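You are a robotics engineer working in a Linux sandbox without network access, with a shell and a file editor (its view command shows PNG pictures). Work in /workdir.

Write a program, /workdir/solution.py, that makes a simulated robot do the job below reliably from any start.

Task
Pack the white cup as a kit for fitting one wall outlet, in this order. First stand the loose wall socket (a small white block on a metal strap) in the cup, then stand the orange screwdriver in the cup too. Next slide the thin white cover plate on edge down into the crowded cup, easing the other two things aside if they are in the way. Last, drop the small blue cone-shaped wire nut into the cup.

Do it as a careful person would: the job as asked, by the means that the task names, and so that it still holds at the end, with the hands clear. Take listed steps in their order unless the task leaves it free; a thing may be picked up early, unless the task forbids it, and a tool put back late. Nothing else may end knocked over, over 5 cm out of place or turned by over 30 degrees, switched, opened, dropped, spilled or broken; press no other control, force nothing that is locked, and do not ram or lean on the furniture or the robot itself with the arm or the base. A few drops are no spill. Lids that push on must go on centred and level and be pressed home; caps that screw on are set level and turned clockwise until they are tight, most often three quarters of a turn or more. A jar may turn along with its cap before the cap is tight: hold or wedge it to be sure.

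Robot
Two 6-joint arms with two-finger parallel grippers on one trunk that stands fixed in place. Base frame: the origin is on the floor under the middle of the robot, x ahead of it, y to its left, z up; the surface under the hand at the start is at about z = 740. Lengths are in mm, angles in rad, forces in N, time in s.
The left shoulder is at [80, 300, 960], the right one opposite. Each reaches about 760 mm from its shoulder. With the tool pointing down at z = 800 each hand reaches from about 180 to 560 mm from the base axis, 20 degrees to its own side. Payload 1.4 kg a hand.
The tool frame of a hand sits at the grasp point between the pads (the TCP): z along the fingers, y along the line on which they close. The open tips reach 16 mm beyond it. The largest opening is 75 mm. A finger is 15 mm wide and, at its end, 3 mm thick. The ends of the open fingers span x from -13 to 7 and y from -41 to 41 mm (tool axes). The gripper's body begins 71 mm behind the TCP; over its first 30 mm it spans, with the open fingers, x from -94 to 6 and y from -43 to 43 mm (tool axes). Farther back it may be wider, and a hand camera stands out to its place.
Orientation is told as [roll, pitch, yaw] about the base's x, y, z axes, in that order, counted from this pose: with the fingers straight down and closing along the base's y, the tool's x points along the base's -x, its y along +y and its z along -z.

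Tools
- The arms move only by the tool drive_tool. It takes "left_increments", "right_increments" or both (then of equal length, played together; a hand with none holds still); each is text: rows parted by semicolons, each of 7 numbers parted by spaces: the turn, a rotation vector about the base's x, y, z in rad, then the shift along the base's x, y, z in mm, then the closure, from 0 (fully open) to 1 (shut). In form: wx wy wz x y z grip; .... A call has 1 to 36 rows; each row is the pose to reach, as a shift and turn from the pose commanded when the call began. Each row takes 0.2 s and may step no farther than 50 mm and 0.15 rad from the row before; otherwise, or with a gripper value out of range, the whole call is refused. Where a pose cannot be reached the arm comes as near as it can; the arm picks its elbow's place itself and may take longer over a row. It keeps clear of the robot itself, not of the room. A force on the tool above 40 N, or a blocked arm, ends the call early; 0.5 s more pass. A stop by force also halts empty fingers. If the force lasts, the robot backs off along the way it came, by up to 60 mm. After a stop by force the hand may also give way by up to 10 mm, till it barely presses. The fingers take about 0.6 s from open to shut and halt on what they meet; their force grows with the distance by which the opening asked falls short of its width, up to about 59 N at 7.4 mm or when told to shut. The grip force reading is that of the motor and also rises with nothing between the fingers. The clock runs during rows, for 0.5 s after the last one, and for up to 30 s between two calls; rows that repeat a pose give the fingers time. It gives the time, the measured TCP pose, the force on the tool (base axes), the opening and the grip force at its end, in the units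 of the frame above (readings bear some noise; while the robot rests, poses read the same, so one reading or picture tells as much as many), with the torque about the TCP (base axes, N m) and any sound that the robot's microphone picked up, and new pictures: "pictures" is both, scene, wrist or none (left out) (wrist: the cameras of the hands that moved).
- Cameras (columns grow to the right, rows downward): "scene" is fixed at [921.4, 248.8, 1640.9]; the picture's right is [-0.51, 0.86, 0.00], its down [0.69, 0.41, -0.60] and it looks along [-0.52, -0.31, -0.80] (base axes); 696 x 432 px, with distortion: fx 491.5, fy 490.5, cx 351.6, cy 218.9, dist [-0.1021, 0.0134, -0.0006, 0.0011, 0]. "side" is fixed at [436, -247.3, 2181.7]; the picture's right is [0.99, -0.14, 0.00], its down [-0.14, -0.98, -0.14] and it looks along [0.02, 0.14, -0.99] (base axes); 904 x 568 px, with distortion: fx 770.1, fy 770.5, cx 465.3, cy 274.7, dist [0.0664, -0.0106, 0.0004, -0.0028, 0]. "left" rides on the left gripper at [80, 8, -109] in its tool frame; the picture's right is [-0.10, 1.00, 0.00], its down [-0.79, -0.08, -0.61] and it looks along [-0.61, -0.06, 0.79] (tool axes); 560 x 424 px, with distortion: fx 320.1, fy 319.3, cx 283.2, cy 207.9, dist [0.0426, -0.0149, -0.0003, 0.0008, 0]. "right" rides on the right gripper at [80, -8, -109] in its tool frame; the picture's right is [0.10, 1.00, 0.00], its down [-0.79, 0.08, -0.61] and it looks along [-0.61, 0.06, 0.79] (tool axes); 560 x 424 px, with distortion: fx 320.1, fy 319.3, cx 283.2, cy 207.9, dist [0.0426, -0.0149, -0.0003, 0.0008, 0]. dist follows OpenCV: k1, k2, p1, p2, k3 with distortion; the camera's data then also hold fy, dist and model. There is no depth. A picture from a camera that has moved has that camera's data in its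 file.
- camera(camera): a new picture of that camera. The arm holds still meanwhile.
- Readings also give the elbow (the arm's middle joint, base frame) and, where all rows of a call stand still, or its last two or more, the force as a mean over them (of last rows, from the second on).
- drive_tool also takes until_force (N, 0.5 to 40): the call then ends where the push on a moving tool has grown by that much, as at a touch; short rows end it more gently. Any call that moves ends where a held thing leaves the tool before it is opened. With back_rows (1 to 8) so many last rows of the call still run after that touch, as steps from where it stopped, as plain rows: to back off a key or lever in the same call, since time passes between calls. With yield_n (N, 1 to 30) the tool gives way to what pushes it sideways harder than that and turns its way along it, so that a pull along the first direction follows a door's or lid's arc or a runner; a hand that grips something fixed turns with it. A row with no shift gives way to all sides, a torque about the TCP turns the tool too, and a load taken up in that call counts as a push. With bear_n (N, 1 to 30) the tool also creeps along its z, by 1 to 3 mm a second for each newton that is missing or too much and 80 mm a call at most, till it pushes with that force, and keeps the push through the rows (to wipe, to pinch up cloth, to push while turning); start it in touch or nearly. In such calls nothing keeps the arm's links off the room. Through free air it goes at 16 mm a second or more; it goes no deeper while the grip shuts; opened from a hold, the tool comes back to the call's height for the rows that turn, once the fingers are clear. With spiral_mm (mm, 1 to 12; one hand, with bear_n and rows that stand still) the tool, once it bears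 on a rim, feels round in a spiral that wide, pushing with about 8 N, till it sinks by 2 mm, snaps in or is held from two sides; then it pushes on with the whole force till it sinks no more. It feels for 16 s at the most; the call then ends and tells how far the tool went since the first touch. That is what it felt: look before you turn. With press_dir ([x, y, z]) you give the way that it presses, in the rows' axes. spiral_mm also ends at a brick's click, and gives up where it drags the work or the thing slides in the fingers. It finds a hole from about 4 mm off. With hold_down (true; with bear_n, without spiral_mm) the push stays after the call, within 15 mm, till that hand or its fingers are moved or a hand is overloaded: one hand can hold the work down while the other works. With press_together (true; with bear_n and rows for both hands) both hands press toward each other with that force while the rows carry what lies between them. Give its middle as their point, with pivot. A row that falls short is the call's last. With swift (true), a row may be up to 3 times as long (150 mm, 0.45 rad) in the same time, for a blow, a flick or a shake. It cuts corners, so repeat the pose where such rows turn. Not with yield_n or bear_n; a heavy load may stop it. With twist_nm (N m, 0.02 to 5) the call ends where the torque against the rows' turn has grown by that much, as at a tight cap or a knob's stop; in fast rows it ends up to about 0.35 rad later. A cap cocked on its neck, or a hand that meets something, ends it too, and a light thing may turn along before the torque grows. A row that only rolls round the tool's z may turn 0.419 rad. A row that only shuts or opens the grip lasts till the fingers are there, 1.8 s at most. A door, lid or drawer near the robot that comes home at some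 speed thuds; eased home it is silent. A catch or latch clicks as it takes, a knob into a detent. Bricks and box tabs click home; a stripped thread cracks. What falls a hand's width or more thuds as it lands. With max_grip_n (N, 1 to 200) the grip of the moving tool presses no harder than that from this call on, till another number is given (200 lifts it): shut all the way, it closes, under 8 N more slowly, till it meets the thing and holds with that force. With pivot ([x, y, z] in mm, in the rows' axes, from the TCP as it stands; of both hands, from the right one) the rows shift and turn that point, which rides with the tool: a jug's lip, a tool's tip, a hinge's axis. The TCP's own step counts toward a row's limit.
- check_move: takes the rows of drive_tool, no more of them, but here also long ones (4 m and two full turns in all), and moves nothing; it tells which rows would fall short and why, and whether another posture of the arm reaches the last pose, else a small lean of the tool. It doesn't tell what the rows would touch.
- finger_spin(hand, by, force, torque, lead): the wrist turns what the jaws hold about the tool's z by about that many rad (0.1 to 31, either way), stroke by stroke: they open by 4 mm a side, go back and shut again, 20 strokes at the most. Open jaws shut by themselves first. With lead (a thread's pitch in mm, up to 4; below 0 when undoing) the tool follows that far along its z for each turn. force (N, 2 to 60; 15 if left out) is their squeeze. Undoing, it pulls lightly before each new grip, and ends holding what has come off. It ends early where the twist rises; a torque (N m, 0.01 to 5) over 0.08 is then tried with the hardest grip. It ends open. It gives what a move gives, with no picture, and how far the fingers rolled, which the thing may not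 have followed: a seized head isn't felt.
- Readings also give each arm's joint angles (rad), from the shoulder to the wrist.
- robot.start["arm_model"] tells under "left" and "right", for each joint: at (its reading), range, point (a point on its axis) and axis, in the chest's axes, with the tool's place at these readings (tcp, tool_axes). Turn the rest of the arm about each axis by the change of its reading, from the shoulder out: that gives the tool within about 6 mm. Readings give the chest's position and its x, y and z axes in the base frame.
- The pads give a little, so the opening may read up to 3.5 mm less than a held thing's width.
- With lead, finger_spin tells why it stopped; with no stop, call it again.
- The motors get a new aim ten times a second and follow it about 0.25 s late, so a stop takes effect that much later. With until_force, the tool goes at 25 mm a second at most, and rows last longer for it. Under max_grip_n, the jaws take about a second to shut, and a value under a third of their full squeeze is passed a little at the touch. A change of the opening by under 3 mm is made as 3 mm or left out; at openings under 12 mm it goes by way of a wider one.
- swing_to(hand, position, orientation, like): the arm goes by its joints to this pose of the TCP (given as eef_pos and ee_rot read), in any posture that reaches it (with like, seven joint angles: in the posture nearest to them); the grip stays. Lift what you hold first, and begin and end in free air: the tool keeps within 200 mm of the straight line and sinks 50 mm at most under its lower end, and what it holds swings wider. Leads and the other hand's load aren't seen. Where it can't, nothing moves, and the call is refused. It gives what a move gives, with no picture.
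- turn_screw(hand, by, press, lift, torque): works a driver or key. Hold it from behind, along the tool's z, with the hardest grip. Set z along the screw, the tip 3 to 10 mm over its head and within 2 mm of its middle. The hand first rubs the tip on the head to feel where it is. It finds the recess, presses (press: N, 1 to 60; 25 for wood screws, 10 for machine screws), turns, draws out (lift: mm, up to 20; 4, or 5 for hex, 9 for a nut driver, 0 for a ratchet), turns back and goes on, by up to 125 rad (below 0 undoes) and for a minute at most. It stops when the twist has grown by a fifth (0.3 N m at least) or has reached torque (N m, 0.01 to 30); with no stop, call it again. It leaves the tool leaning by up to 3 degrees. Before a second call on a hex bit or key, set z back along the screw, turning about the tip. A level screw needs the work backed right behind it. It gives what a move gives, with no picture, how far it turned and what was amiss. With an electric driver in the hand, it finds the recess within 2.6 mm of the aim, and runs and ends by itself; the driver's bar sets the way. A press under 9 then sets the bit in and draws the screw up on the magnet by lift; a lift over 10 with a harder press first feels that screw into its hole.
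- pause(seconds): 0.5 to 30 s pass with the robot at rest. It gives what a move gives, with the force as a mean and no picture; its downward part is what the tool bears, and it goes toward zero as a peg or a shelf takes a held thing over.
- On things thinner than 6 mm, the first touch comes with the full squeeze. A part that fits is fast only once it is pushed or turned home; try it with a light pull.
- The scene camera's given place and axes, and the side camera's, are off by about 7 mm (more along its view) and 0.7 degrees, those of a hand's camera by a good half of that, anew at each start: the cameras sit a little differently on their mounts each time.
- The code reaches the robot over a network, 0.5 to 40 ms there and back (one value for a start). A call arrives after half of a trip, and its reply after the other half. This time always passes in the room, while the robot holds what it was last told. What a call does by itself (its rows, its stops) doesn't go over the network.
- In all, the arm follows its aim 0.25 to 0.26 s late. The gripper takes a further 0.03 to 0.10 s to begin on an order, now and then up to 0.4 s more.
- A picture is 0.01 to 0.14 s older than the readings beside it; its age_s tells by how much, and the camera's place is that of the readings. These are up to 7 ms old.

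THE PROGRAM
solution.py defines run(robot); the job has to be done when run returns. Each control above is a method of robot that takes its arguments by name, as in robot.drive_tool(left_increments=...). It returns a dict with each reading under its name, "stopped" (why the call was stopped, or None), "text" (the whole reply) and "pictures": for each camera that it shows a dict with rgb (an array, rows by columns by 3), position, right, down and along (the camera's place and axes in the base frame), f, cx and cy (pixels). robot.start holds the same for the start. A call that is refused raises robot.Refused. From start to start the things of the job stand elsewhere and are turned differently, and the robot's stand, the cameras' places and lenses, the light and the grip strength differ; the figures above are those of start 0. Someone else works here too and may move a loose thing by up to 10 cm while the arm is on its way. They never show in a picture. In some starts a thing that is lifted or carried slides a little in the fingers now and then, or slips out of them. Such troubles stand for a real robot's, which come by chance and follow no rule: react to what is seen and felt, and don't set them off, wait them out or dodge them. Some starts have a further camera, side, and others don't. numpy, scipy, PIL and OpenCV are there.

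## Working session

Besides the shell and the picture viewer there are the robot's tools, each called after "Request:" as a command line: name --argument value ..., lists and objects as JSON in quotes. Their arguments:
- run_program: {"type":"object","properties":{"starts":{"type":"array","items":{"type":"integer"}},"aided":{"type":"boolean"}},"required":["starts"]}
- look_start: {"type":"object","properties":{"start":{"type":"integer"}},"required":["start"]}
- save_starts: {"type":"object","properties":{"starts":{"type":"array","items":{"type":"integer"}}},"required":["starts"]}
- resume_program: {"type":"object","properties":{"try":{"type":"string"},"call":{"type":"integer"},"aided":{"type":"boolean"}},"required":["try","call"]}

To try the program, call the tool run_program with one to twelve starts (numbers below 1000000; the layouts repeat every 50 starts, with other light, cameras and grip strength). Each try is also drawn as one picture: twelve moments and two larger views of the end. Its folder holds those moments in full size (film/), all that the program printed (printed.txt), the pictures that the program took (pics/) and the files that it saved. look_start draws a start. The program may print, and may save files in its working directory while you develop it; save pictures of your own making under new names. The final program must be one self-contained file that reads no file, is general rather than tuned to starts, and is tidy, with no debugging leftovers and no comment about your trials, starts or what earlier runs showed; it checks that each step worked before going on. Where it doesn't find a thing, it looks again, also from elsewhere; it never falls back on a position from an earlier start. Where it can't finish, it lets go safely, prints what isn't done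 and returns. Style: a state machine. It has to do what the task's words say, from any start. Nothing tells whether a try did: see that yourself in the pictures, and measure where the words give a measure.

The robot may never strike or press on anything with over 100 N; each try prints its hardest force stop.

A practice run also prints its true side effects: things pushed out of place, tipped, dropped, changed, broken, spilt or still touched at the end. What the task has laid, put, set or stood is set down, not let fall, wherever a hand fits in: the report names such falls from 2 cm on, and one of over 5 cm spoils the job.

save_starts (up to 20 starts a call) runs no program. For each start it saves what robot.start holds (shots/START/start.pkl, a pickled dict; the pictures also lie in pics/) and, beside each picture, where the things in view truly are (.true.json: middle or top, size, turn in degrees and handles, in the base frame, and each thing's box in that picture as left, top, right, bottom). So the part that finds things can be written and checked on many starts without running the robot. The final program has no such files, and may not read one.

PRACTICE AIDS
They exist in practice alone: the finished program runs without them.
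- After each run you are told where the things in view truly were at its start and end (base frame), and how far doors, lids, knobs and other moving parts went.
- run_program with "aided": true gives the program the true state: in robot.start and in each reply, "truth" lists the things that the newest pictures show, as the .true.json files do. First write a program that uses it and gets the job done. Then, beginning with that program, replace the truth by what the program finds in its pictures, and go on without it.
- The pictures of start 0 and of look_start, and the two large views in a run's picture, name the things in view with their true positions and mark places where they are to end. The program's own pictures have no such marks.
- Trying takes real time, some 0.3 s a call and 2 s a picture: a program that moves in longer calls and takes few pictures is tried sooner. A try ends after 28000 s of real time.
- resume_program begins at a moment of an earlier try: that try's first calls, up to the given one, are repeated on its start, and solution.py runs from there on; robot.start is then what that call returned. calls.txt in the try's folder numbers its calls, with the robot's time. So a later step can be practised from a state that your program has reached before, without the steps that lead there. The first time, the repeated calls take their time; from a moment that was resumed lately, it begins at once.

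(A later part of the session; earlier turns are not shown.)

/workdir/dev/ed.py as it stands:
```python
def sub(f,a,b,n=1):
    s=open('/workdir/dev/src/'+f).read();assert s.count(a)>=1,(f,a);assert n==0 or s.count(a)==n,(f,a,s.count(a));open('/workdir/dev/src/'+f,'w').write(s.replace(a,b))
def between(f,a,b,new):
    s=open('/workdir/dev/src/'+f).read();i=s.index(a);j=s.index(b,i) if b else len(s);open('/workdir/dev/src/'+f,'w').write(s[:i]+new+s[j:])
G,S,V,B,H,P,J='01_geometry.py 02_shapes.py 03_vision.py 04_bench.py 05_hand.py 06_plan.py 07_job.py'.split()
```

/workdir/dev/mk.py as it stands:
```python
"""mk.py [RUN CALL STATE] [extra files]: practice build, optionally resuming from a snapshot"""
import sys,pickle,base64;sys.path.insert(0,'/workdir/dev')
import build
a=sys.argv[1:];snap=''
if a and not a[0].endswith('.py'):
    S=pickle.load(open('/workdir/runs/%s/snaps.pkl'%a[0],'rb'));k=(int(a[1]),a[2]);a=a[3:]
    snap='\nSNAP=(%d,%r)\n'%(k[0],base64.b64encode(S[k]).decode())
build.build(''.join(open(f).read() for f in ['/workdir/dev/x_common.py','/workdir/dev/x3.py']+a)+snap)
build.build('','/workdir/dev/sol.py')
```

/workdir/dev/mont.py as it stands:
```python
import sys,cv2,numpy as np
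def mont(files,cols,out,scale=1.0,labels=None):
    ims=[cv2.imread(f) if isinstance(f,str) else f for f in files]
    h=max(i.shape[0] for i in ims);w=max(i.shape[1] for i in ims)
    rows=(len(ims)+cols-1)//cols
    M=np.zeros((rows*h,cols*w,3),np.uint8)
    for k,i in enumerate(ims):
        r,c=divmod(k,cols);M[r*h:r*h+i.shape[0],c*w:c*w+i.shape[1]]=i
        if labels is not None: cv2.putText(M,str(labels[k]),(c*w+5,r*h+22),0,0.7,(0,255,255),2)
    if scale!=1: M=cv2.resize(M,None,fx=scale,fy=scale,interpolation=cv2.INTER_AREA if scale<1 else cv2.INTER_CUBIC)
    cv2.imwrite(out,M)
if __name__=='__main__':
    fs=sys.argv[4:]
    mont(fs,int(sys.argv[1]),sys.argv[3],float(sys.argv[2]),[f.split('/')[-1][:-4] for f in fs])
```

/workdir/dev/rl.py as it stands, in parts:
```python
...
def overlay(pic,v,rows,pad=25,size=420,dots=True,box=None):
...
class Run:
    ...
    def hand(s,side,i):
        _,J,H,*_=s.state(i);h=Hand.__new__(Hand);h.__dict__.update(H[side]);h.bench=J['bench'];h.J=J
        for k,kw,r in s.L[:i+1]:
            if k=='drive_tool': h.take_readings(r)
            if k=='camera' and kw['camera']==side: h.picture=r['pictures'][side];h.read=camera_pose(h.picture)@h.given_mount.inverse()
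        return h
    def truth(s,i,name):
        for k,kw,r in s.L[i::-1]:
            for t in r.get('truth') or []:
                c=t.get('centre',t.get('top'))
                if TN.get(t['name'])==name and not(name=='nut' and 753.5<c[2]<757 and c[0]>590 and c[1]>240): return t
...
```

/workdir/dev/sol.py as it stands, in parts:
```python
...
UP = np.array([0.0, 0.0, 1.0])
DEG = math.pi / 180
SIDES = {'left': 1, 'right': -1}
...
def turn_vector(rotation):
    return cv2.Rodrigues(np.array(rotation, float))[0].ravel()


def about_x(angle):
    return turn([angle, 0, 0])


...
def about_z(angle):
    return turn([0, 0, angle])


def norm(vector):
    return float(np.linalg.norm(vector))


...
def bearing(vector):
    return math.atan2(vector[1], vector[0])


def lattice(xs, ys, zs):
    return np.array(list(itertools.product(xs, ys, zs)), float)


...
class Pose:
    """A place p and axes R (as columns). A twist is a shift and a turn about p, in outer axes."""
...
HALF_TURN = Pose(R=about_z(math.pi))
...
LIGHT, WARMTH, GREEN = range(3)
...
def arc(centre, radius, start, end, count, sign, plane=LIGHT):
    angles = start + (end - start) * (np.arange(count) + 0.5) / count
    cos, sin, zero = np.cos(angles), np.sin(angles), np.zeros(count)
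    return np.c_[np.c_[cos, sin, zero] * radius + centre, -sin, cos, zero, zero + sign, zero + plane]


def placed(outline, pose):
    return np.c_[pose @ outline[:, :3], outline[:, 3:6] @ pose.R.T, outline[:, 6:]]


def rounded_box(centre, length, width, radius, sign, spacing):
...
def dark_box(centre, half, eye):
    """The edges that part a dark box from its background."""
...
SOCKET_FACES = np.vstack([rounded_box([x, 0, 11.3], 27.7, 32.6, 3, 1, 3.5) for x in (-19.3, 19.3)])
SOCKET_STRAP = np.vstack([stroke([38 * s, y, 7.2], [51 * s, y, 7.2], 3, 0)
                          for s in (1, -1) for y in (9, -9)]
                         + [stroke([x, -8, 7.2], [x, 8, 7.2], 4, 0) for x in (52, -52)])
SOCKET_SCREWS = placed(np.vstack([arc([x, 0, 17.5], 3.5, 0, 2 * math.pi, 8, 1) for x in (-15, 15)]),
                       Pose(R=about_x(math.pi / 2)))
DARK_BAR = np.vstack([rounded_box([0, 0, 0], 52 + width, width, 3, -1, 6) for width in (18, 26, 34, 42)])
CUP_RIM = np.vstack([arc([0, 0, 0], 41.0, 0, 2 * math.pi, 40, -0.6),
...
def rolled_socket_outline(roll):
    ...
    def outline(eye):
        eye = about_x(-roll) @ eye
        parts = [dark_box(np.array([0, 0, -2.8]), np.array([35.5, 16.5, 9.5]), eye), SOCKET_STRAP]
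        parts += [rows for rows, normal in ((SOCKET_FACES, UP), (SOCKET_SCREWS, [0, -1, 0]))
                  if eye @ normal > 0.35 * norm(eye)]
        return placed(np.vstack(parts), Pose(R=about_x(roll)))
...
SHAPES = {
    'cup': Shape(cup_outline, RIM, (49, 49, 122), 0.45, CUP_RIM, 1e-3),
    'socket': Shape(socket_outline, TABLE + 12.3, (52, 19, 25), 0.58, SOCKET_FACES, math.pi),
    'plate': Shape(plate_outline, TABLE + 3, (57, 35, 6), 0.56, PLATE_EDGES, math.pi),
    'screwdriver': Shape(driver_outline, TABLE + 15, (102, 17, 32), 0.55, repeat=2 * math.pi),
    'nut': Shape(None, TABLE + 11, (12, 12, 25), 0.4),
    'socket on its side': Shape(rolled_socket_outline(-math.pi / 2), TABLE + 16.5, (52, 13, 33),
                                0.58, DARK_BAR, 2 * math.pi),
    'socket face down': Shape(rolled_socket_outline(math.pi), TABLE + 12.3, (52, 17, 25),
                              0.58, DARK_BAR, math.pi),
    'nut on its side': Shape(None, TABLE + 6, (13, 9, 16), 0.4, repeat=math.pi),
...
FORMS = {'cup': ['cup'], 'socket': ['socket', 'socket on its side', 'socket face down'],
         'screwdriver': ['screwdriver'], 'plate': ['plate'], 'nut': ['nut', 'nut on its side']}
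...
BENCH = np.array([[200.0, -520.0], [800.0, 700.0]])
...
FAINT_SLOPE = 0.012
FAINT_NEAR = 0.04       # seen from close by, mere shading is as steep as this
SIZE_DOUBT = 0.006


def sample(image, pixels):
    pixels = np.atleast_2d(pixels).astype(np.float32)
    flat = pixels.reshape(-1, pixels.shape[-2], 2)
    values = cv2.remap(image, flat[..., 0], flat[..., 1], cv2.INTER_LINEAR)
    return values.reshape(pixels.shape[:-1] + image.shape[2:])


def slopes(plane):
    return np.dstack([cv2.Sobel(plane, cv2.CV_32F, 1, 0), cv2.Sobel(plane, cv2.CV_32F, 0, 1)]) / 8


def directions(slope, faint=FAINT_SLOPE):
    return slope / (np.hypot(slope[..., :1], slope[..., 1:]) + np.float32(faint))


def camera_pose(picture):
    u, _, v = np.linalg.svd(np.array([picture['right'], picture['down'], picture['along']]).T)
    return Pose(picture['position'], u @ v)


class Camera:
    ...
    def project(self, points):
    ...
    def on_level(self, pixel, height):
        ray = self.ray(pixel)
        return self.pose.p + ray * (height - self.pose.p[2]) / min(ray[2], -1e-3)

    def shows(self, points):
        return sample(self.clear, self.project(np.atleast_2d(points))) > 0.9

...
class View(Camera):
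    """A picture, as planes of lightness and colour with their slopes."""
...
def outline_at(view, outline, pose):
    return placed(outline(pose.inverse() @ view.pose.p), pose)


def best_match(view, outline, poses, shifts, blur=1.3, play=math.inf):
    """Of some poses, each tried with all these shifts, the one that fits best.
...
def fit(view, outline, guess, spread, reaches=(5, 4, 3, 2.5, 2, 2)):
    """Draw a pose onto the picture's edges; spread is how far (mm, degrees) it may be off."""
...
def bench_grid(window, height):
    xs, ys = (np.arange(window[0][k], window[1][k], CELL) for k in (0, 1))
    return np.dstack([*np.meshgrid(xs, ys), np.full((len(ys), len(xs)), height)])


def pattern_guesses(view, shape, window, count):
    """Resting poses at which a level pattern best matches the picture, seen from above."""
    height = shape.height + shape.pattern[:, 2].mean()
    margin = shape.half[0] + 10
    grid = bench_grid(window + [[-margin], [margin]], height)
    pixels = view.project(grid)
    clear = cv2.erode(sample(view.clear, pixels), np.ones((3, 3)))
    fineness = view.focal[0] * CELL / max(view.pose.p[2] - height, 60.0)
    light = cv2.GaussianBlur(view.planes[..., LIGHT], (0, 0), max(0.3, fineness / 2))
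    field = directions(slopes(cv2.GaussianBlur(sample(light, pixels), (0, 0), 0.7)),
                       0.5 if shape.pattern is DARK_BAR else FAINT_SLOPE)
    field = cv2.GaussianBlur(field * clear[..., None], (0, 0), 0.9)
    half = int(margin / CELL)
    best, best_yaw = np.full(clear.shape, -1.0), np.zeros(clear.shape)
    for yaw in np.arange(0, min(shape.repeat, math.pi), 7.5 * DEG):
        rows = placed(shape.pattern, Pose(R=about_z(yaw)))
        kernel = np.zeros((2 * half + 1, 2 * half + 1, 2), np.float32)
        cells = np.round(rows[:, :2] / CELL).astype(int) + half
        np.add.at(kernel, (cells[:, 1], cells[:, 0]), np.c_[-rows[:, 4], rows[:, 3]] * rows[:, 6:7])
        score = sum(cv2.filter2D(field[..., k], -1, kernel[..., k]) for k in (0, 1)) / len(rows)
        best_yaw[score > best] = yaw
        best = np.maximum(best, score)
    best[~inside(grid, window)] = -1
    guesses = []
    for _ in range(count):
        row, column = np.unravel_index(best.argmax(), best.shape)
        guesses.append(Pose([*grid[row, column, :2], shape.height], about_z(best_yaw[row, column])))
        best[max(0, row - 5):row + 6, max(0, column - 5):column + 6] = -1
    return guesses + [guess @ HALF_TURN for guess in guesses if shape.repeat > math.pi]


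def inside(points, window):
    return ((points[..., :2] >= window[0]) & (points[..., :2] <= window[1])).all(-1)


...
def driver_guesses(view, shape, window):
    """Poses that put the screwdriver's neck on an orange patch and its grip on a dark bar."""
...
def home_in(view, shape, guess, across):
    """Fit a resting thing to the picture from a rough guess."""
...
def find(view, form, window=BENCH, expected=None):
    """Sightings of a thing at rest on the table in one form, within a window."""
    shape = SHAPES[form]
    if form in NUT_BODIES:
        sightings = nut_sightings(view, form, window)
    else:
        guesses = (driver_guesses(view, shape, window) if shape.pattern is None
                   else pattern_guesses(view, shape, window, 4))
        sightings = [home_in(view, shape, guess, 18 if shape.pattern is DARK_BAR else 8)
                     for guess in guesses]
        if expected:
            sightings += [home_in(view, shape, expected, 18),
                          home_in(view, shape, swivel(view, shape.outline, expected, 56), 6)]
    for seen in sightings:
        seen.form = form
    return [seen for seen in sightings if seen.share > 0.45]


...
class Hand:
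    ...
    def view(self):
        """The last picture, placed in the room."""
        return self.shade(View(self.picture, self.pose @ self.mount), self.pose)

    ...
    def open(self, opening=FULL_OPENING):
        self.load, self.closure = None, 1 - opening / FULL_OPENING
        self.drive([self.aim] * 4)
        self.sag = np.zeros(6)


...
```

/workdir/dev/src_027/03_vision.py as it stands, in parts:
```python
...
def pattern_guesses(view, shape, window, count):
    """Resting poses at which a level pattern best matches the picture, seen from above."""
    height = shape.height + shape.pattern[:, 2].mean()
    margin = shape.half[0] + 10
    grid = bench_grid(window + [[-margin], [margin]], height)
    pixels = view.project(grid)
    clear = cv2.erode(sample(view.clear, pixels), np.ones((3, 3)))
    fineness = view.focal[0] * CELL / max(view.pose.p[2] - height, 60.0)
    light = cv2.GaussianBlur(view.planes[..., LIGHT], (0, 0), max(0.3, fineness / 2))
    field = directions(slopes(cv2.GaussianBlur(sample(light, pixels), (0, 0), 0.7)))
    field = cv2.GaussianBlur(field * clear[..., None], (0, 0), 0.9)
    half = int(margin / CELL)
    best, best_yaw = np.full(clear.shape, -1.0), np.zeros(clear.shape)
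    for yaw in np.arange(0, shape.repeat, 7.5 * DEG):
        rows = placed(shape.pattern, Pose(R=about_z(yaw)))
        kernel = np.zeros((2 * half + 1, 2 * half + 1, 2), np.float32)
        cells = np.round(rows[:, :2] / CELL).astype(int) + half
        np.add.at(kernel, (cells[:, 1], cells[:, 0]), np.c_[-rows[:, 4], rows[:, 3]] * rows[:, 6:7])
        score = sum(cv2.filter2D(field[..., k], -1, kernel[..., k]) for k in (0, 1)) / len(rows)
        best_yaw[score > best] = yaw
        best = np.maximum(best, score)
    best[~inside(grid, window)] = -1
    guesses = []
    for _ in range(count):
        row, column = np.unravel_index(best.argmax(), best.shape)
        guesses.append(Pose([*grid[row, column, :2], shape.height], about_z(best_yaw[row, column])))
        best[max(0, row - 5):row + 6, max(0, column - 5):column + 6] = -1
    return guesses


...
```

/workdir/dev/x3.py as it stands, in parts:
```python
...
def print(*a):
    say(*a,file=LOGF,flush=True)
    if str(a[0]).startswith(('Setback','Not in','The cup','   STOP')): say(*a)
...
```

View /workdir/dev/m1.png

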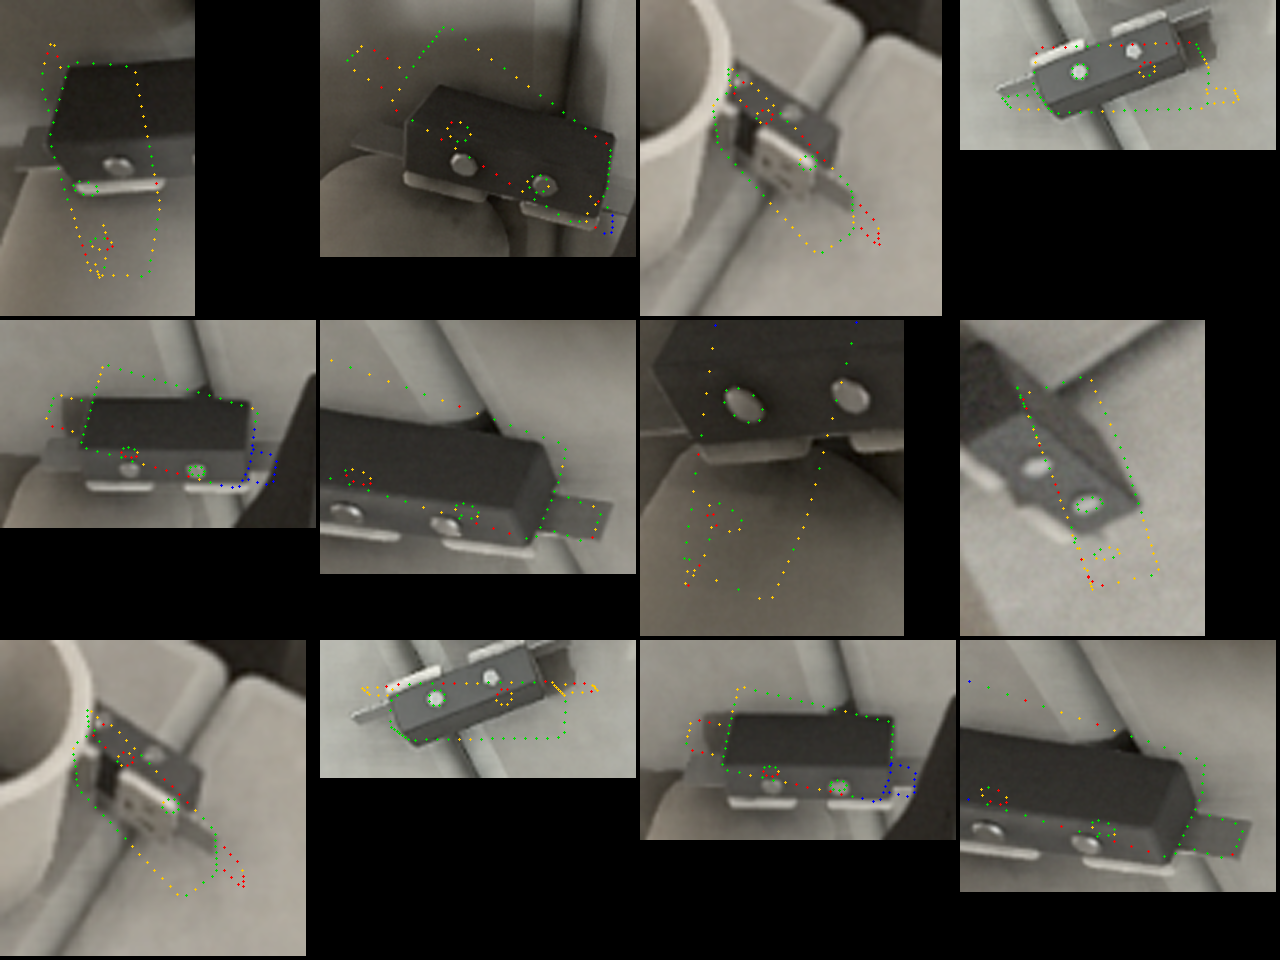

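```bash
cd /workdir; cat > dev/t_r2.py <<'E'
"""fit on-side socket from the true place"""
exec(open('/workdir/dev/rl.py').read())
R=Run('026_start35');ims=[];D=[];sh=SHAPES['socket on its side']
for i in (76,78,80,81,83,85,87,92):
    k,kw,r=R.L[i]
    cam=kw['camera'];pic=r['pictures'][cam];t=R.truth(i,'socket');c=np.array(t['centre'],float)
    if cam in SIDES: h=R.hand(cam,i);h.load=None;v=h.view()
    else: v=View(pic,camera_pose(pic))
    S_=[home_in(v,sh,Pose(c,about_z(a*DEG)),24) for a in (-108,-98,-88)];s=max(S_,key=lambda s:s.score)
    D.append([i,pic,v,s.pose,c])
def model(p):
    L,W,zl,zh,sx,sz,sr=p
    def outline(eye):
        eye=about_x(math.pi/2)@eye
        scr=placed(np.vstack([arc([x,sz,W+1],sr,0,2*math.pi,8,1) for x in (-sx,sx)]),Pose(R=about_x(math.pi/2)))
        parts=[dark_box(np.array([0,0,(zl+zh)/2]),np.array([L,W,(zh-zl)/2]),eye),SOCKET_STRAP]
        parts+=[rows for rows,n in ((SOCKET_FACES,UP),(scr,[0,-1,0])) if eye@n>0.35*norm(eye)]
        return placed(np.vstack(parts),Pose(R=about_x(-math.pi/2)))
    return outline
def ev(p,keep=False):
    o=model(p);tot=0
    for d in D:
        s=fit(d[2],o,d[3],(6,6,6,3,3,3),(3,2,2));tot+=s.score
        if keep: d[3]=s.pose
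    return tot/len(D)
p=np.array([35.5,16.5,-12.3,6.7,15,0,3.5]);best=ev(p);print(best)
for step in (2,2,1,1,.5):
    for k in range(7):
        for sg in (1,-1):
            q=p.copy();q[k]+=sg*step*(.5 if k==6 else 1);e=ev(q)
            if e>best+.002: p,best=q,e
    best=ev(p,True);print(p,best)
for i,pic,v,pose,c in D:
    s=fit(v,model(p),pose,(6,6,6,3,3,3),(3,2,2));print(i,'%.2f/%.2f'%(s.score,s.share),(s.pose.p-c).round(),np.degrees(turn_vector(s.pose.R)).round())
    ims.append(overlay(pic,v,outline_at(v,model(p),s.pose),14,316))
ims=[cv2.copyMakeBorder(m,0,320-m.shape[0],0,320-m.shape[1],0) for m in ims[:12]]
cv2.imwrite('/workdir/dev/m1.png',np.vstack([np.hstack(ims[i:i+4]) for i in range(0,len(ims),4)]))
print(R.truth(0,'socket'))
E
python3 dev/t_r2.py
```

```text
0.5661572264450538
[ 35.5  16.5 -12.3   8.7  15.    0.    3.5] 0.6318255961247398
[ 35.5  16.5 -10.3   8.7  15.    0.    3.5] 0.6341441412265891
[ 34.5  16.5 -10.3   8.7  14.    0.    4. ] 0.6470253570185931
[ 34.5  16.5 -10.3   8.7  14.    0.    4. ] 0.6493887530014266
[ 34.5  16.5 -10.3   8.7  14.    0.    4. ] 0.649981369246107
76 0.68/1.00 [ 12.  -7. -12.] [  2.   3. -95.]
78 0.71/0.92 [-1. -2. -6.] [  0.  -1. -98.]
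80 0.37/1.00 [-22.  -3. -27.] [ 12.  -4. -99.]
81 0.75/1.00 [  6.  -1. -31.] [ -5.  -4. -98.]
83 0.69/0.78 [ 22.  -5. -24.] [  1.   2. -95.]
85 0.73/0.72 [ 11.  -4. -11.] [  2.   1. -95.]
87 0.63/0.78 [  5.  -5. -13.] [  5.   1. -95.]
92 0.64/1.00 [-1.  8. -8.] [ -4.  -4. -97.]
{'name': 'unfitted wall receptacle', 'centre': [459.0, 255.0, 752.0], 'size': [33.0, 104.0, 25.0], 'yaw': -31.0, 'tilt': 0, 'foot_top_z': [740.0, 765.0]}
```

View /workdir/dev/m1.png

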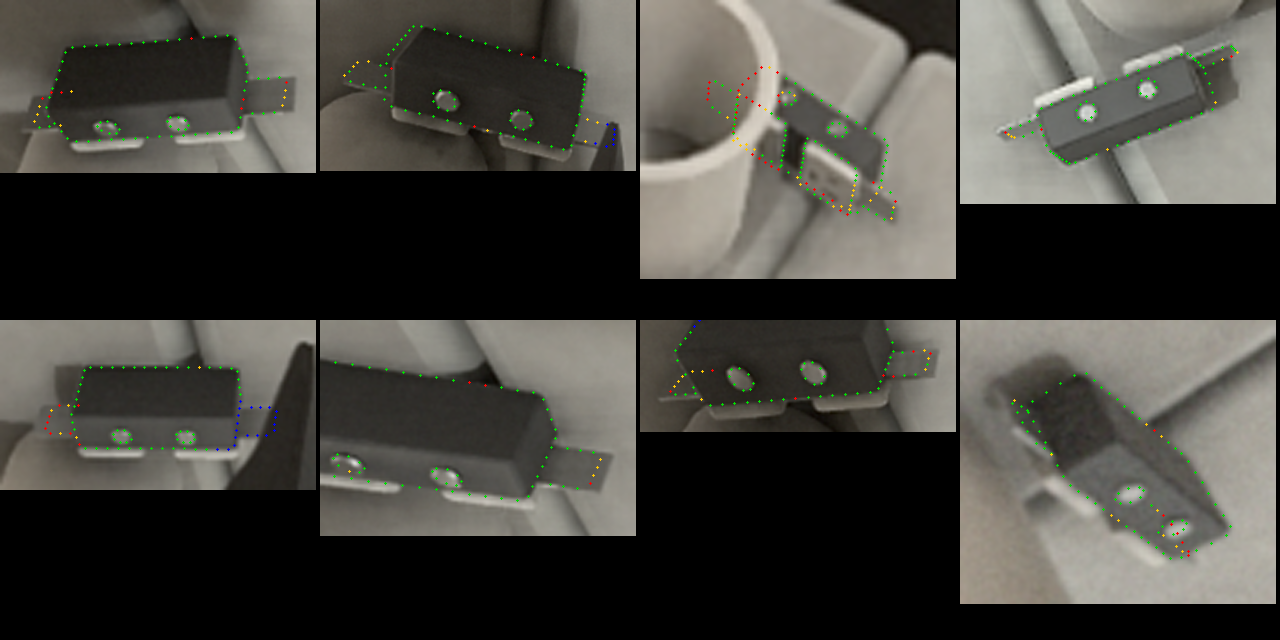

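```bash
cd /workdir; cat > /tmp/e3.py <<'E'
exec(open('/workdir/dev/ed.py').read())
sub(S,"""SOCKET_SCREWS = placed(np.vstack([arc([x, 0, 17.5], 3.5, 0, 2 * math.pi, 8, 1) for x in (-15, 15)]),
                       Pose(R=about_x(math.pi / 2)))""","""SOCKET_SCREWS = placed(np.vstack([arc([x, -1.8, 16.5], 3.7, 0, 2 * math.pi, 8, 1)
                                  for x in (-13.3, 13.3)]), Pose(R=about_x(math.pi / 2)))""")
sub(S,"np.array([0, 0, -2.8]), np.array([35.5, 16.5, 9.5])","np.array([0, 0, -2.7]), np.array([33, 15.8, 9.6])")
sub(S,"52 + width, width, 3, -1, 6) for width in (18, 26, 34, 42)","50 + width, width, 3, -1, 6) for width in (20, 28, 36)")
E
python3 /tmp/e3.py; python3 dev/mk.py; cat > dev/t_r.py <<'E'
"""t_r.py RUN a b: find the socket in all rests in each picture"""
exec(open('/workdir/dev/rl.py').read())
import time
run,a,b=sys.argv[1],int(sys.argv[2]),int(sys.argv[3]);R=Run(run);ims=[]
for i in range(a,min(b+1,len(R.L))):
    k,kw,r=R.L[i]
    if k!='camera': continue
    cam=kw['camera'];pic=r['pictures'][cam];t=R.truth(i,'socket');c=np.array(t['centre'],float);t0=time.time()
    if c[2]>760: continue
    if cam in SIDES: h=R.hand(cam,i);h.load=None;v=h.view();win=np.array([c[:2]-140,c[:2]+140])
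    else: v=View(pic,camera_pose(pic));win=BENCH
    if not v.shows(c)[0]: continue
    o='%d %-5s t%d d%.0f:'%(i,cam,t['tilt'],norm(v.pose.p-c));best=None
    off=lambda s: norm(v.on_level(v.project(s.pose.p),c[2])-c)
    for n in FORMS['socket']:
        F=sorted(find(v,n,win),key=lambda s:-s.score);near=[s for s in F if off(s)<30];far=[s for s in F if off(s)>=50]
        o+=' | '+('%.2f/%.2f y%4.0f'%(near[0].score,near[0].share,math.degrees(bearing(near[0].pose.R[:,0]))) if near else '--')
        if near:
            other=[s for s in near if s.pose.R[:,0]@near[0].pose.R[:,0]<0]
            if other and n==FORMS['socket'][1]: o+=' flip %.2f'%other[0].score
            if not best or near[0].score>best[0].score: best=near[0],n
        o+=' far %.2f'%far[0].score if far else ''
    if best:
        o+=' err %s'%(best[0].pose.p-c).round();ims.append(overlay(pic,v,outline_at(v,SHAPES[best[1]].outline,best[0].pose),12,316))
    print(o,'%.1fs'%(time.time()-t0))
if ims:
    ims=[cv2.copyMakeBorder(m,0,320-m.shape[0],0,320-m.shape[1],0) for m in ims[:8]]
    while len(ims)%4: ims.append(ims[0]*0)
    cv2.imwrite('/workdir/dev/m1.png',np.vstack([np.hstack(ims[i:i+4]) for i in range(0,len(ims),4)]))
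E
python3 dev/t_r.py 026_start35 0 96
```

```text
3 scene t0 d905: | 0.82/1.00 y  59 far 0.41 | -- far 0.36 | -- far 0.44 err [-6.  3.  0.] 2.5s
4 side  t0 d1040: | 0.89/1.00 y  60 far 0.37 | -- far 0.56 | -- far 0.55 err [  6.   4. -27.] 2.7s
8 right t0 d491: | 0.81/1.00 y  60 far 0.37 | -- far 0.45 | -- far 0.54 err [ 4. 11. -7.] 0.9s
11 left  t0 d229: | 0.81/1.00 y  59 far 0.39 | 0.31/1.00 y  22 far 0.37 | 0.26/1.00 y  36 far 0.37 err [-1.  4. -2.] 1.8s
13 left  t0 d211: | 0.84/0.88 y  59 far 0.29 | 0.35/1.00 y-117 flip 0.19 far 0.39 | 0.46/1.00 y  64 far 0.38 err [-2.  1. -1.] 1.8s
15 left  t0 d182: | 0.81/0.75 y  58 | 0.34/1.00 y-118 flip 0.23 | 0.41/0.61 y  14 err [-3. -1. -0.] 1.8s
28 left  t0 d227: | 0.77/1.00 y  57 far 0.39 | 0.34/1.00 y-118 flip 0.26 | 0.47/1.00 y  50 err [ 3. -1. -1.] 2.2s
30 left  t0 d218: | 0.73/0.95 y  58 far 0.49 | -- far 0.38 | 0.37/1.00 y  57 far 0.25 err [ 2. -1. -0.] 1.8s
32 left  t0 d189: | 0.66/0.89 y  59 far 0.48 | 0.47/0.91 y  58 flip 0.36 far 0.53 | 0.36/1.00 y  57 far 0.38 err [3. 1. 0.] 1.8s
42 left  t0 d224: | 0.74/1.00 y  60 far 0.42 | 0.38/1.00 y-119 | 0.51/1.00 y  53 err [ 2. -1.  0.] 2.3s
44 left  t0 d208: | 0.81/0.88 y  60 far 0.31 | 0.44/1.00 y-116 flip 0.17 far 0.34 | 0.39/0.98 y  66 far 0.46 err [-4.  1. -0.] 1.7s
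46 left  t0 d191: | 0.73/0.92 y  61 | 0.38/0.82 y-129 flip 0.35 | 0.43/0.91 y  61 err [-2.  1. -1.] 1.8s
58 left  t0 d182: | 0.83/0.81 y  60 far 0.29 | -- far 0.34 | -- far 0.42 err [2. 1. 1.] 2.1s
60 left  t0 d215: | 0.74/0.94 y  60 | -- far 0.44 | -- far 0.46 err [4. 1. 1.] 1.8s
62 left  t0 d188: | 0.63/0.88 y  60 | 0.29/0.98 y-116 flip 0.29 far 0.49 | 0.34/0.93 y  65 far 0.41 err [3. 1. 1.] 1.9s
76 left  t90 d302: | -- far 0.47 | 0.68/1.00 y -95 flip 0.27 | 0.48/1.00 y  86 err [ 7. -2. -5.] 2.0s
78 left  t90 d221: | -- far 0.38 | 0.50/0.93 y   6 flip 0.38 | 0.38/1.00 y  14 err [ -3.  21. -32.] 1.9s
80 scene t90 d928: | -- far 0.39 | -- far 0.35 | -- far 0.42 2.5s
81 side  t90 d1018: | 0.33/1.00 y 150 far 0.40 | -- far 0.46 | -- far 0.41 err [ 24. -12. -22.] 2.8s
83 left  t90 d417: | -- far 0.40 | 0.72/0.78 y -97 flip 0.27 | 0.34/0.91 y  85 err [ 13.  -1. -12.] 1.4s
85 left  t90 d363: | 0.23/1.00 y 136 far 0.38 | 0.75/0.72 y -95 flip 0.24 | 0.45/0.77 y  87 err [ 2.  4. -0.] 1.6s
87 left  t90 d299: | -- far 0.36 | -- far 0.41 | -- far 0.35 1.4s
92 right t90 d419: | 0.48/1.00 y 173 far 0.38 | 0.64/1.00 y -98 flip 0.63 far 0.41 | 0.55/1.00 y  86 far 0.49 err [-3. -4.  2.] 1.4s
94 scene t90 d928: | -- far 0.41 | -- far 0.38 | -- far 0.43 2.5s
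95 side  t90 d1018: | 0.34/1.00 y 150 far 0.39 | -- far 0.49 | -- far 0.40 err [ 23. -13. -20.] 2.8s
```

```bash
cd /workdir; cat > dev/t_r3.py <<'E'
exec(open('/workdir/dev/rl.py').read())
R=Run('026_start35');sh=SHAPES['socket on its side']
for i in (76,78,80,81,83,85,87,92):
    k,kw,r=R.L[i]
    cam=kw['camera'];pic=r['pictures'][cam];t=R.truth(i,'socket');c=np.array(t['centre'],float)
    if cam in SIDES: h=R.hand(cam,i);h.load=None;v=h.view();win=np.array([c[:2]-140,c[:2]+140])
    else: v=View(pic,camera_pose(pic));win=BENCH
    Gs=pattern_guesses(v,sh,win,16)[:16]
    print(i,cam,' '.join(('[%d: %s y%d]'%(n,(g.p-c)[:2].round().astype(int),math.degrees(bearing(g.R[:,0]))) if norm(g.p-c)<45 else '.') for n,g in enumerate(Gs)))
E
python3 dev/t_r3.py
```

```text
76 left [0: [-10   2] y90] [1: [-8 14] y74] [2: [ -6 -10] y97] [3: [ -2 -26] y119] [4: [-28  32] y165] [5: [ 4 10] y52] [6: [  6 -38] y119] . [8: [-12  30] y165] [9: [14 32] y14] [10: [ 0 26] y59] [11: [ 6 -4] y90] . . [14: [ 10 -26] y149] .
78 left [0: [-14  18] y14] [1: [-20  -4] y127] [2: [-26  16] y14] [3: [-38  12] y7] [4: [-8 -8] y105] [5: [-2 20] y14] [6: [-26 -16] y97] . [8: [-8  4] y67] [9: [ 16 -14] y14] . . [12: [-38  24] y172] . . .
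80 scene . . . . . . . . . . . . . . . .
81 side . . . . . . [6: [-7 -7] y82] . . . . . . . . .
83 left [0: [-10   0] y82] [1: [-10  12] y82] [2: [-12 -12] y90] [3: [-8 24] y82] [4: [ -2 -26] y119] . . [7: [-16 -24] y74] . [9: [  2 -38] y119] . . [12: [  0 -12] y105] [13: [ 10 -26] y149] . .
85 left [0: [-10  10] y90] [1: [-10  22] y82] [2: [ 8 38] y22] [3: [-12  -2] y90] . [5: [-14  34] y97] [6: [ 2 14] y127] [7: [ 2 26] y59] . . [10: [14 26] y0] [11: [-22  10] y67] . [13: [-12 -14] y82] [14: [20 40] y14] .
87 left . . . . . [5: [ 24 -10] y37] . [7: [36 18] y172] [8: [ 22 -22] y59] [9: [36 -6] y22] [10: [42  6] y45] . [12: [22 12] y112] . . [15: [  8 -20] y29]
92 right [0: [-10 -26] y82] [1: [ -8 -14] y74] . . . [5: [-12 -38] y82] . [7: [-6 -2] y74] [8: [-4 10] y74] . . . [12: [-2 22] y74] . . .
```

```bash
cd /workdir; cat > /tmp/e4.py <<'E'
exec(open('/workdir/dev/ed.py').read())
sub(S,"""DARK_BAR = np.vstack([rounded_box([0, 0, 0], 50 + width, width, 3, -1, 6) for width in (20, 28, 36)])
""","")
sub(S,"0.58, DARK_BAR, 2 * math.pi)","0.58, repeat=2 * math.pi)")
sub(S,"0.58, DARK_BAR, math.pi)","0.58, repeat=math.pi)")
sub(V,"""    field = directions(slopes(cv2.GaussianBlur(sample(light, pixels), (0, 0), 0.7)),
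                       0.5 if shape.pattern is DARK_BAR else FAINT_SLOPE)
""","""    field = directions(slopes(cv2.GaussianBlur(sample(light, pixels), (0, 0), 0.7)))
""")
sub(V,"np.arange(0, min(shape.repeat, math.pi), 7.5 * DEG)","np.arange(0, shape.repeat, 7.5 * DEG)")
sub(V,"    return guesses + [guess @ HALF_TURN for guess in guesses if shape.repeat > math.pi]\n","    return guesses\n")
sub(V,"""def inside(points, window):""",'''def dark_guesses(view, shape, window, count):
    """Resting poses at which an outline best matches the picture, of those on its dark spots."""
    grid = bench_grid(window, shape.height)[::2, ::2]
    pixels = view.project(grid + UP * 8)
    light = cv2.blur(sample(view.planes, pixels)[..., LIGHT], (3, 3))
    around = cv2.morphologyEx(light, cv2.MORPH_CLOSE, np.ones((15, 15)))
    spots = grid[(light < around - 0.25) & (sample(view.clear, pixels) > 0.9)]
    tiles, ranked = np.round(spots / 50), []
    for tile in np.unique(tiles, axis=0):
        places = spots[(tiles == tile).all(1)]
        middle = places.mean(0)
        poses = [Pose(middle, about_z(yaw)) for yaw in np.arange(0, shape.repeat, 12 * DEG)]
        blur = max(1, round(2 * view.focal[0] / norm(middle - view.pose.p)))
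        guess = best_match(view, shape.outline, poses, places - middle, blur)
        ranked.append(fit(view, shape.outline, guess, (6, 6, 6, 2, 2, 6), (2 * blur + 2, 3, 2)))
    ranked.sort(key=lambda seen: -seen.score * min(1, seen.share / 0.6))
    return [seen.pose for seen in ranked[:count]]


def inside(points, window):''')
sub(V,"""        guesses = (driver_guesses(view, shape, window) if shape.pattern is None
                   else pattern_guesses(view, shape, window, 4))
        sightings = [home_in(view, shape, guess, 18 if shape.pattern is DARK_BAR else 8)
                     for guess in guesses]
""","""        guesser = (driver_guesses if form == 'screwdriver'
                   else dark_guesses if shape.pattern is None else pattern_guesses)
        sightings = [home_in(view, shape, guess, 8) for guess in guesser(view, shape, window)]
""")
sub(V,"def dark_guesses(view, shape, window, count):","def dark_guesses(view, shape, window):")
sub(V,"for seen in ranked[:count]]","for seen in ranked[:GUESSES]]")
sub(V,"def pattern_guesses(view, shape, window, count):","def pattern_guesses(view, shape, window):")
sub(V,"    for _ in range(count):\n        row, column","    for _ in range(GUESSES):\n        row, column")
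sub(V,"SIZE_DOUBT = 0.006\n","SIZE_DOUBT = 0.006\nGUESSES = 4\n")
E
python3 /tmp/e4.py; python3 dev/mk.py; python3 dev/t_r.py 026_start35 55 96
```

```text
58 left  t0 d182: | 0.83/0.81 y  60 far 0.29 | -- far 0.27 | 0.21/0.64 y 150 far 0.29 err [2. 1. 1.] 1.5s
60 left  t0 d215: | 0.74/0.94 y  60 | 0.32/0.90 y  61 far 0.41 | -- far 0.35 err [4. 1. 1.] 1.2s
62 left  t0 d188: | 0.63/0.88 y  60 | 0.34/0.91 y-119 flip 0.30 | 0.35/1.00 y  51 err [3. 1. 1.] 1.3s
76 left  t90 d302: | -- far 0.47 | 0.68/1.00 y -95 far 0.33 | 0.46/1.00 y  88 far 0.49 err [ 7. -2. -5.] 1.4s
78 left  t90 d221: | -- far 0.38 | 0.68/0.89 y -97 far 0.60 | 0.35/0.96 y  86 far 0.48 err [ 2. -0. -6.] 1.5s
80 scene t90 d928: | -- far 0.39 | -- far 0.57 | -- far 0.65 4.3s
81 side  t90 d1018: | 0.33/1.00 y 150 far 0.40 | 0.67/1.00 y -98 far 0.55 | -- far 0.60 err [-4. -2.  7.] 6.3s
83 left  t90 d417: | -- far 0.40 | 0.72/0.78 y -97 flip 0.29 | 0.34/0.91 y  86 far 0.39 err [ 13.  -1. -11.] 1.3s
85 left  t90 d363: | 0.23/1.00 y 136 far 0.38 | 0.75/0.72 y -94 far 0.33 | 0.33/0.90 y  97 far 0.37 err [ 2.  4. -0.] 1.2s
87 left  t90 d299: | -- far 0.36 | 0.64/0.78 y -95 far 0.26 | 0.41/1.00 y  85 err [ 3.  0. -3.] 1.3s
92 right t90 d419: | 0.48/1.00 y 173 far 0.38 | 0.64/1.00 y  83 flip 0.43 far 0.45 | 0.42/1.00 y  73 far 0.50 err [-7.  2. -2.] 1.5s
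94 scene t90 d928: | -- far 0.41 | -- far 0.57 | -- far 0.66 4.2s
95 side  t90 d1018: | 0.34/1.00 y 150 far 0.39 | 0.66/1.00 y -98 far 0.55 | -- far 0.57 err [-4. -3.  8.] 6.4s
```

```bash
cd /workdir; cat > dev/t_r4.py <<'E'
"""false rolled sockets"""
exec(open('/workdir/dev/rl.py').read())
import glob
from multiprocessing import Pool
def one(a):
    run,i=a;R=Run(run);k,kw,r=R.L[i];cam=kw['camera'];pic=r['pictures'][cam];t=R.truth(i,'socket');c=np.array(t['centre'],float);out=[]
    if cam in SIDES: h=R.hand(cam,i);v=h.view();m=v.on_level(v.middle-[0,70],750);win=np.array([m[:2]-140,m[:2]+140])
    else: v=View(pic,camera_pose(pic));win=BENCH
    for n in FORMS['socket'][1:]:
        for s in sorted(find(v,n,win),key=lambda s:-s.score)[:1]:
            if s.score>.5 and not(t['tilt']>45 and norm(v.on_level(v.project(s.pose.p),c[2])-c)<30):
                out.append((s.score,'%s %d %s %s %.2f/%.2f z%.0f tilt %.0f'%(run,i,cam,n[7:],s.score,s.share,s.pose.p[2]-SHAPES[n].height,math.degrees(math.acos(s.pose.R[2,2]))),overlay(pic,v,outline_at(v,SHAPES[n].outline,s.pose),16,236)))
    return out
jobs=[('026_start35',i) for i in (78,80,81)]
for run in ('028_start17','028_start19','028_start23','028_start27','027_start3','027_start8'):
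    R=Run(run);jobs+=[(run,i) for i,(k,kw,r) in enumerate(R.L[:120]) if k=='camera'][:30:2]
print(len(jobs))
with Pool(4) as p: O=sorted(sum(p.map(one,jobs),[]),key=lambda o:-o[0])
for o in O[:15]: print(o[1])
print(len(O))
ims=[cv2.copyMakeBorder(o[2],0,240-o[2].shape[0],0,240-o[2].shape[1],0) for o in O[:15]]
while len(ims)%5: ims.append(ims[0]*0)
cv2.imwrite('/workdir/dev/m1.png',np.vstack([np.hstack(ims[i:i+5]) for i in range(0,len(ims),5)]))
E
nproc; time python3 dev/t_r4.py
```

```text
2
69
027_start8 71 right face down 0.75/1.00 z-14 tilt 15
028_start19 50 right face down 0.69/1.00 z-9 tilt 4
027_start8 3 scene face down 0.69/0.64 z-31 tilt 8
028_start23 72 right face down 0.67/1.00 z-28 tilt 8
028_start19 3 scene face down 0.65/1.00 z-6 tilt 16
026_start35 80 scene face down 0.65/1.00 z-56 tilt 14
028_start23 72 right on its side 0.64/1.00 z-2 tilt 6
027_start8 88 left on its side 0.64/0.67 z-19 tilt 6
028_start17 3 scene face down 0.63/1.00 z-22 tilt 7
028_start19 46 right face down 0.63/0.92 z-1 tilt 1
028_start23 44 right face down 0.61/0.55 z-3 tilt 4
026_start35 81 side face down 0.60/0.59 z-30 tilt 9
028_start23 3 scene face down 0.59/1.00 z-20 tilt 8
027_start8 71 right on its side 0.59/1.00 z-19 tilt 9
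028_start19 50 right on its side 0.59/1.00 z-3 tilt 2
41
real	1m1.118s
user	1m51.846s
sys	0m1.368s
```

View /workdir/dev/m1.png

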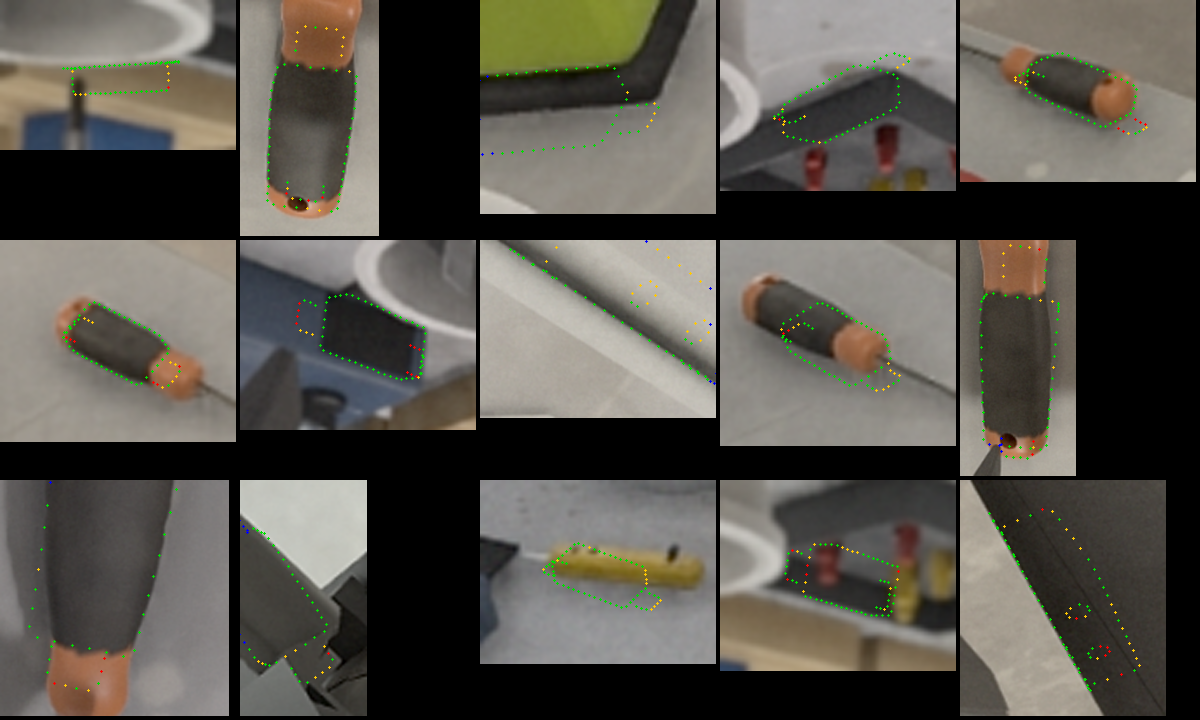

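```bash
cd /workdir; cat > /tmp/e5.py <<'E'
exec(open('/workdir/dev/ed.py').read())
sub(V,"""    \"\"\"Resting poses at which an outline best matches the picture, of those on its dark spots.\"\"\"
    grid = bench_grid(window, shape.height)[::2, ::2]
    pixels = view.project(grid + UP * 8)
    light = cv2.blur(sample(view.planes, pixels)[..., LIGHT], (3, 3))
    around = cv2.morphologyEx(light, cv2.MORPH_CLOSE, np.ones((15, 15)))
    spots = grid[(light < around - 0.25) & (sample(view.clear, pixels) > 0.9)]
""","""    \"\"\"Resting poses at which an outline best matches the picture, of those on dark grey spots.\"\"\"
    grid = bench_grid(window, shape.height)[::2, ::2]
    pixels = view.project(grid + UP * 8)
    planes = cv2.blur(sample(view.planes, pixels), (3, 3))
    light = planes[..., LIGHT]
    around = cv2.morphologyEx(light, cv2.MORPH_CLOSE, np.ones((15, 15)))
    coloured = (np.abs(planes[..., [WARMTH, GREEN]]) > [0.35, 0.2]).any(-1).astype(np.float32)
    steep = view.pose.p[2] - shape.height > 0.4 * np.linalg.norm(grid - view.pose.p, axis=-1)
    spots = grid[(light < around - 0.25) & (cv2.blur(coloured, (21, 21)) < 0.04) & steep
                 & (sample(view.clear, pixels) > 0.9)]
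""")
E
python3 /tmp/e5.py; python3 dev/mk.py; python3 dev/t_r.py 026_start35 74 93; python3 dev/t_r4.py
```

```text
76 left  t90 d302: | -- far 0.47 | 0.68/1.00 y -95 far 0.33 | 0.46/1.00 y  88 far 0.49 err [ 7. -2. -5.] 1.5s
78 left  t90 d221: | -- far 0.38 | 0.68/0.89 y -97 far 0.60 | 0.35/0.96 y  86 far 0.48 err [ 2. -0. -6.] 1.5s
80 scene t90 d928: | -- far 0.39 | -- far 0.57 | -- far 0.41 3.0s
81 side  t90 d1018: | 0.33/1.00 y 150 far 0.40 | 0.67/1.00 y -98 far 0.55 | 0.47/1.00 y  81 far 0.60 err [-4. -2.  7.] 4.6s
83 left  t90 d417: | -- far 0.40 | 0.72/0.78 y -97 flip 0.29 | 0.34/0.91 y  86 far 0.39 err [ 13.  -1. -11.] 1.4s
85 left  t90 d363: | 0.23/1.00 y 136 far 0.38 | 0.75/0.72 y -94 far 0.33 | 0.33/0.90 y  97 far 0.37 err [ 2.  4. -0.] 1.3s
87 left  t90 d299: | -- far 0.36 | 0.64/0.78 y -95 far 0.26 | 0.41/1.00 y  85 err [ 3.  0. -3.] 1.3s
92 right t90 d419: | 0.48/1.00 y 173 far 0.38 | 0.64/1.00 y  83 flip 0.43 far 0.45 | 0.42/1.00 y  73 far 0.50 err [-7.  2. -2.] 1.4s
69
028_start19 50 right face down 0.68/1.00 z-8 tilt 6
027_start8 88 left on its side 0.64/0.67 z-19 tilt 6
027_start8 3 scene face down 0.62/0.52 z23 tilt 6
028_start23 72 right face down 0.62/1.00 z-13 tilt 8
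028_start23 44 right face down 0.61/0.55 z-3 tilt 4
026_start35 81 side face down 0.60/0.59 z-30 tilt 9
028_start19 50 right on its side 0.59/1.00 z-3 tilt 2
028_start19 46 right on its side 0.59/1.00 z-12 tilt 0
027_start3 3 scene on its side 0.58/1.00 z-24 tilt 5
028_start27 11 left on its side 0.58/0.80 z-32 tilt 2
026_start35 80 scene on its side 0.57/1.00 z-42 tilt 12
027_start8 3 scene on its side 0.56/1.00 z20 tilt 7
028_start23 3 scene face down 0.56/1.00 z-19 tilt 3
027_start3 62 left on its side 0.55/1.00 z-44 tilt 1
028_start17 3 scene face down 0.54/1.00 z-19 tilt 2
23
```

```bash
cd /workdir; cat > /tmp/e6.py <<'E'
exec(open('/workdir/dev/ed.py').read())
between(V,"def dark_guesses(","def inside(",'''def dark_guesses(view, shape, window):
    """Resting poses at which an outline best matches the picture, of those on dark grey spots."""
    def grey(pose):
        planes = sample(view.planes, view.project(pose @ lattice(range(-55, 56, 5), (-6, 6), (4,))))
        return (np.abs(planes[:, [WARMTH, GREEN]]) > [0.33, 0.2]).any(1).mean() < 0.07

    grid = bench_grid(window, shape.height)[::2, ::2]
    pixels = view.project(grid + UP * 8)
    light = cv2.blur(sample(view.planes, pixels)[..., LIGHT], (3, 3))
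    around = cv2.morphologyEx(light, cv2.MORPH_CLOSE, np.ones((15, 15)))
    steep = view.pose.p[2] - shape.height > 0.4 * np.linalg.norm(grid - view.pose.p, axis=-1)
    spots = grid[(light < around - 0.25) & steep & (sample(view.clear, pixels) > 0.9)]
    tiles, found = np.round(spots / 50), []
    for tile in np.unique(tiles, axis=0):
        places = spots[(tiles == tile).all(1)]
        middle = places.mean(0)
        poses = [Pose(middle, about_z(yaw)) for yaw in np.arange(0, shape.repeat, 12 * DEG)]
        blur = max(1, round(2 * view.focal[0] / norm(middle - view.pose.p)))
        guess = best_match(view, shape.outline, poses, places - middle, blur)
        found.append(fit(view, shape.outline, guess, (6, 6, 6, 2, 2, 6), (2 * blur + 2, 3, 2)))
    found.sort(key=lambda seen: -seen.score)
    return [seen.pose for seen in found if seen.share > 0.65 and grey(seen.pose)][:GUESSES]


''')
E
python3 /tmp/e6.py; python3 dev/mk.py; python3 dev/t_r.py 026_start35 74 93; python3 dev/t_r4.py
```

```text
76 left  t90 d302: | -- far 0.47 | 0.68/1.00 y -95 far 0.33 | 0.46/1.00 y  88 far 0.49 err [ 7. -2. -5.] 1.4s
78 left  t90 d221: | -- far 0.38 | 0.68/0.89 y -97 far 0.60 | 0.35/0.96 y  86 far 0.41 err [ 2. -0. -6.] 1.4s
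80 scene t90 d928: | -- far 0.39 | -- far 0.57 | -- far 0.49 4.1s
81 side  t90 d1018: | 0.33/1.00 y 150 far 0.40 | 0.67/1.00 y -98 far 0.55 | 0.47/1.00 y  81 far 0.43 err [-4. -2.  7.] 6.4s
83 left  t90 d417: | -- far 0.40 | 0.72/0.78 y -97 flip 0.29 far 0.27 | 0.34/0.91 y  86 far 0.39 err [ 13.  -1. -11.] 1.4s
85 left  t90 d363: | 0.23/1.00 y 136 far 0.38 | 0.75/0.72 y -94 far 0.30 | 0.33/0.90 y  97 far 0.37 err [ 2.  4. -0.] 1.2s
87 left  t90 d299: | -- far 0.36 | 0.64/0.78 y -95 far 0.26 | 0.41/1.00 y  85 far 0.27 err [ 3.  0. -3.] 1.2s
92 right t90 d419: | 0.48/1.00 y 173 far 0.38 | 0.64/1.00 y  83 flip 0.43 far 0.45 | 0.50/1.00 y  77 far 0.50 err [-7.  2. -2.] 1.4s
69
028_start23 72 right face down 0.67/1.00 z-28 tilt 8
028_start19 50 right on its side 0.59/1.00 z-3 tilt 2
028_start19 46 right on its side 0.59/1.00 z-12 tilt 0
027_start3 3 scene on its side 0.58/1.00 z-24 tilt 5
028_start27 11 left on its side 0.58/0.80 z-32 tilt 2
027_start8 88 left on its side 0.58/0.76 z6 tilt 7
028_start23 3 scene face down 0.57/1.00 z8 tilt 7
026_start35 80 scene on its side 0.57/1.00 z-42 tilt 12
027_start8 3 scene on its side 0.56/1.00 z20 tilt 7
027_start3 62 left on its side 0.55/1.00 z-44 tilt 1
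028_start17 3 scene face down 0.54/1.00 z-19 tilt 2
028_start23 3 scene on its side 0.54/1.00 z23 tilt 2
027_start3 6 left on its side 0.54/1.00 z-40 tilt 1
028_start17 11 left on its side 0.52/1.00 z-14 tilt 8
027_start8 37 left face down 0.52/1.00 z6 tilt 10
20
```

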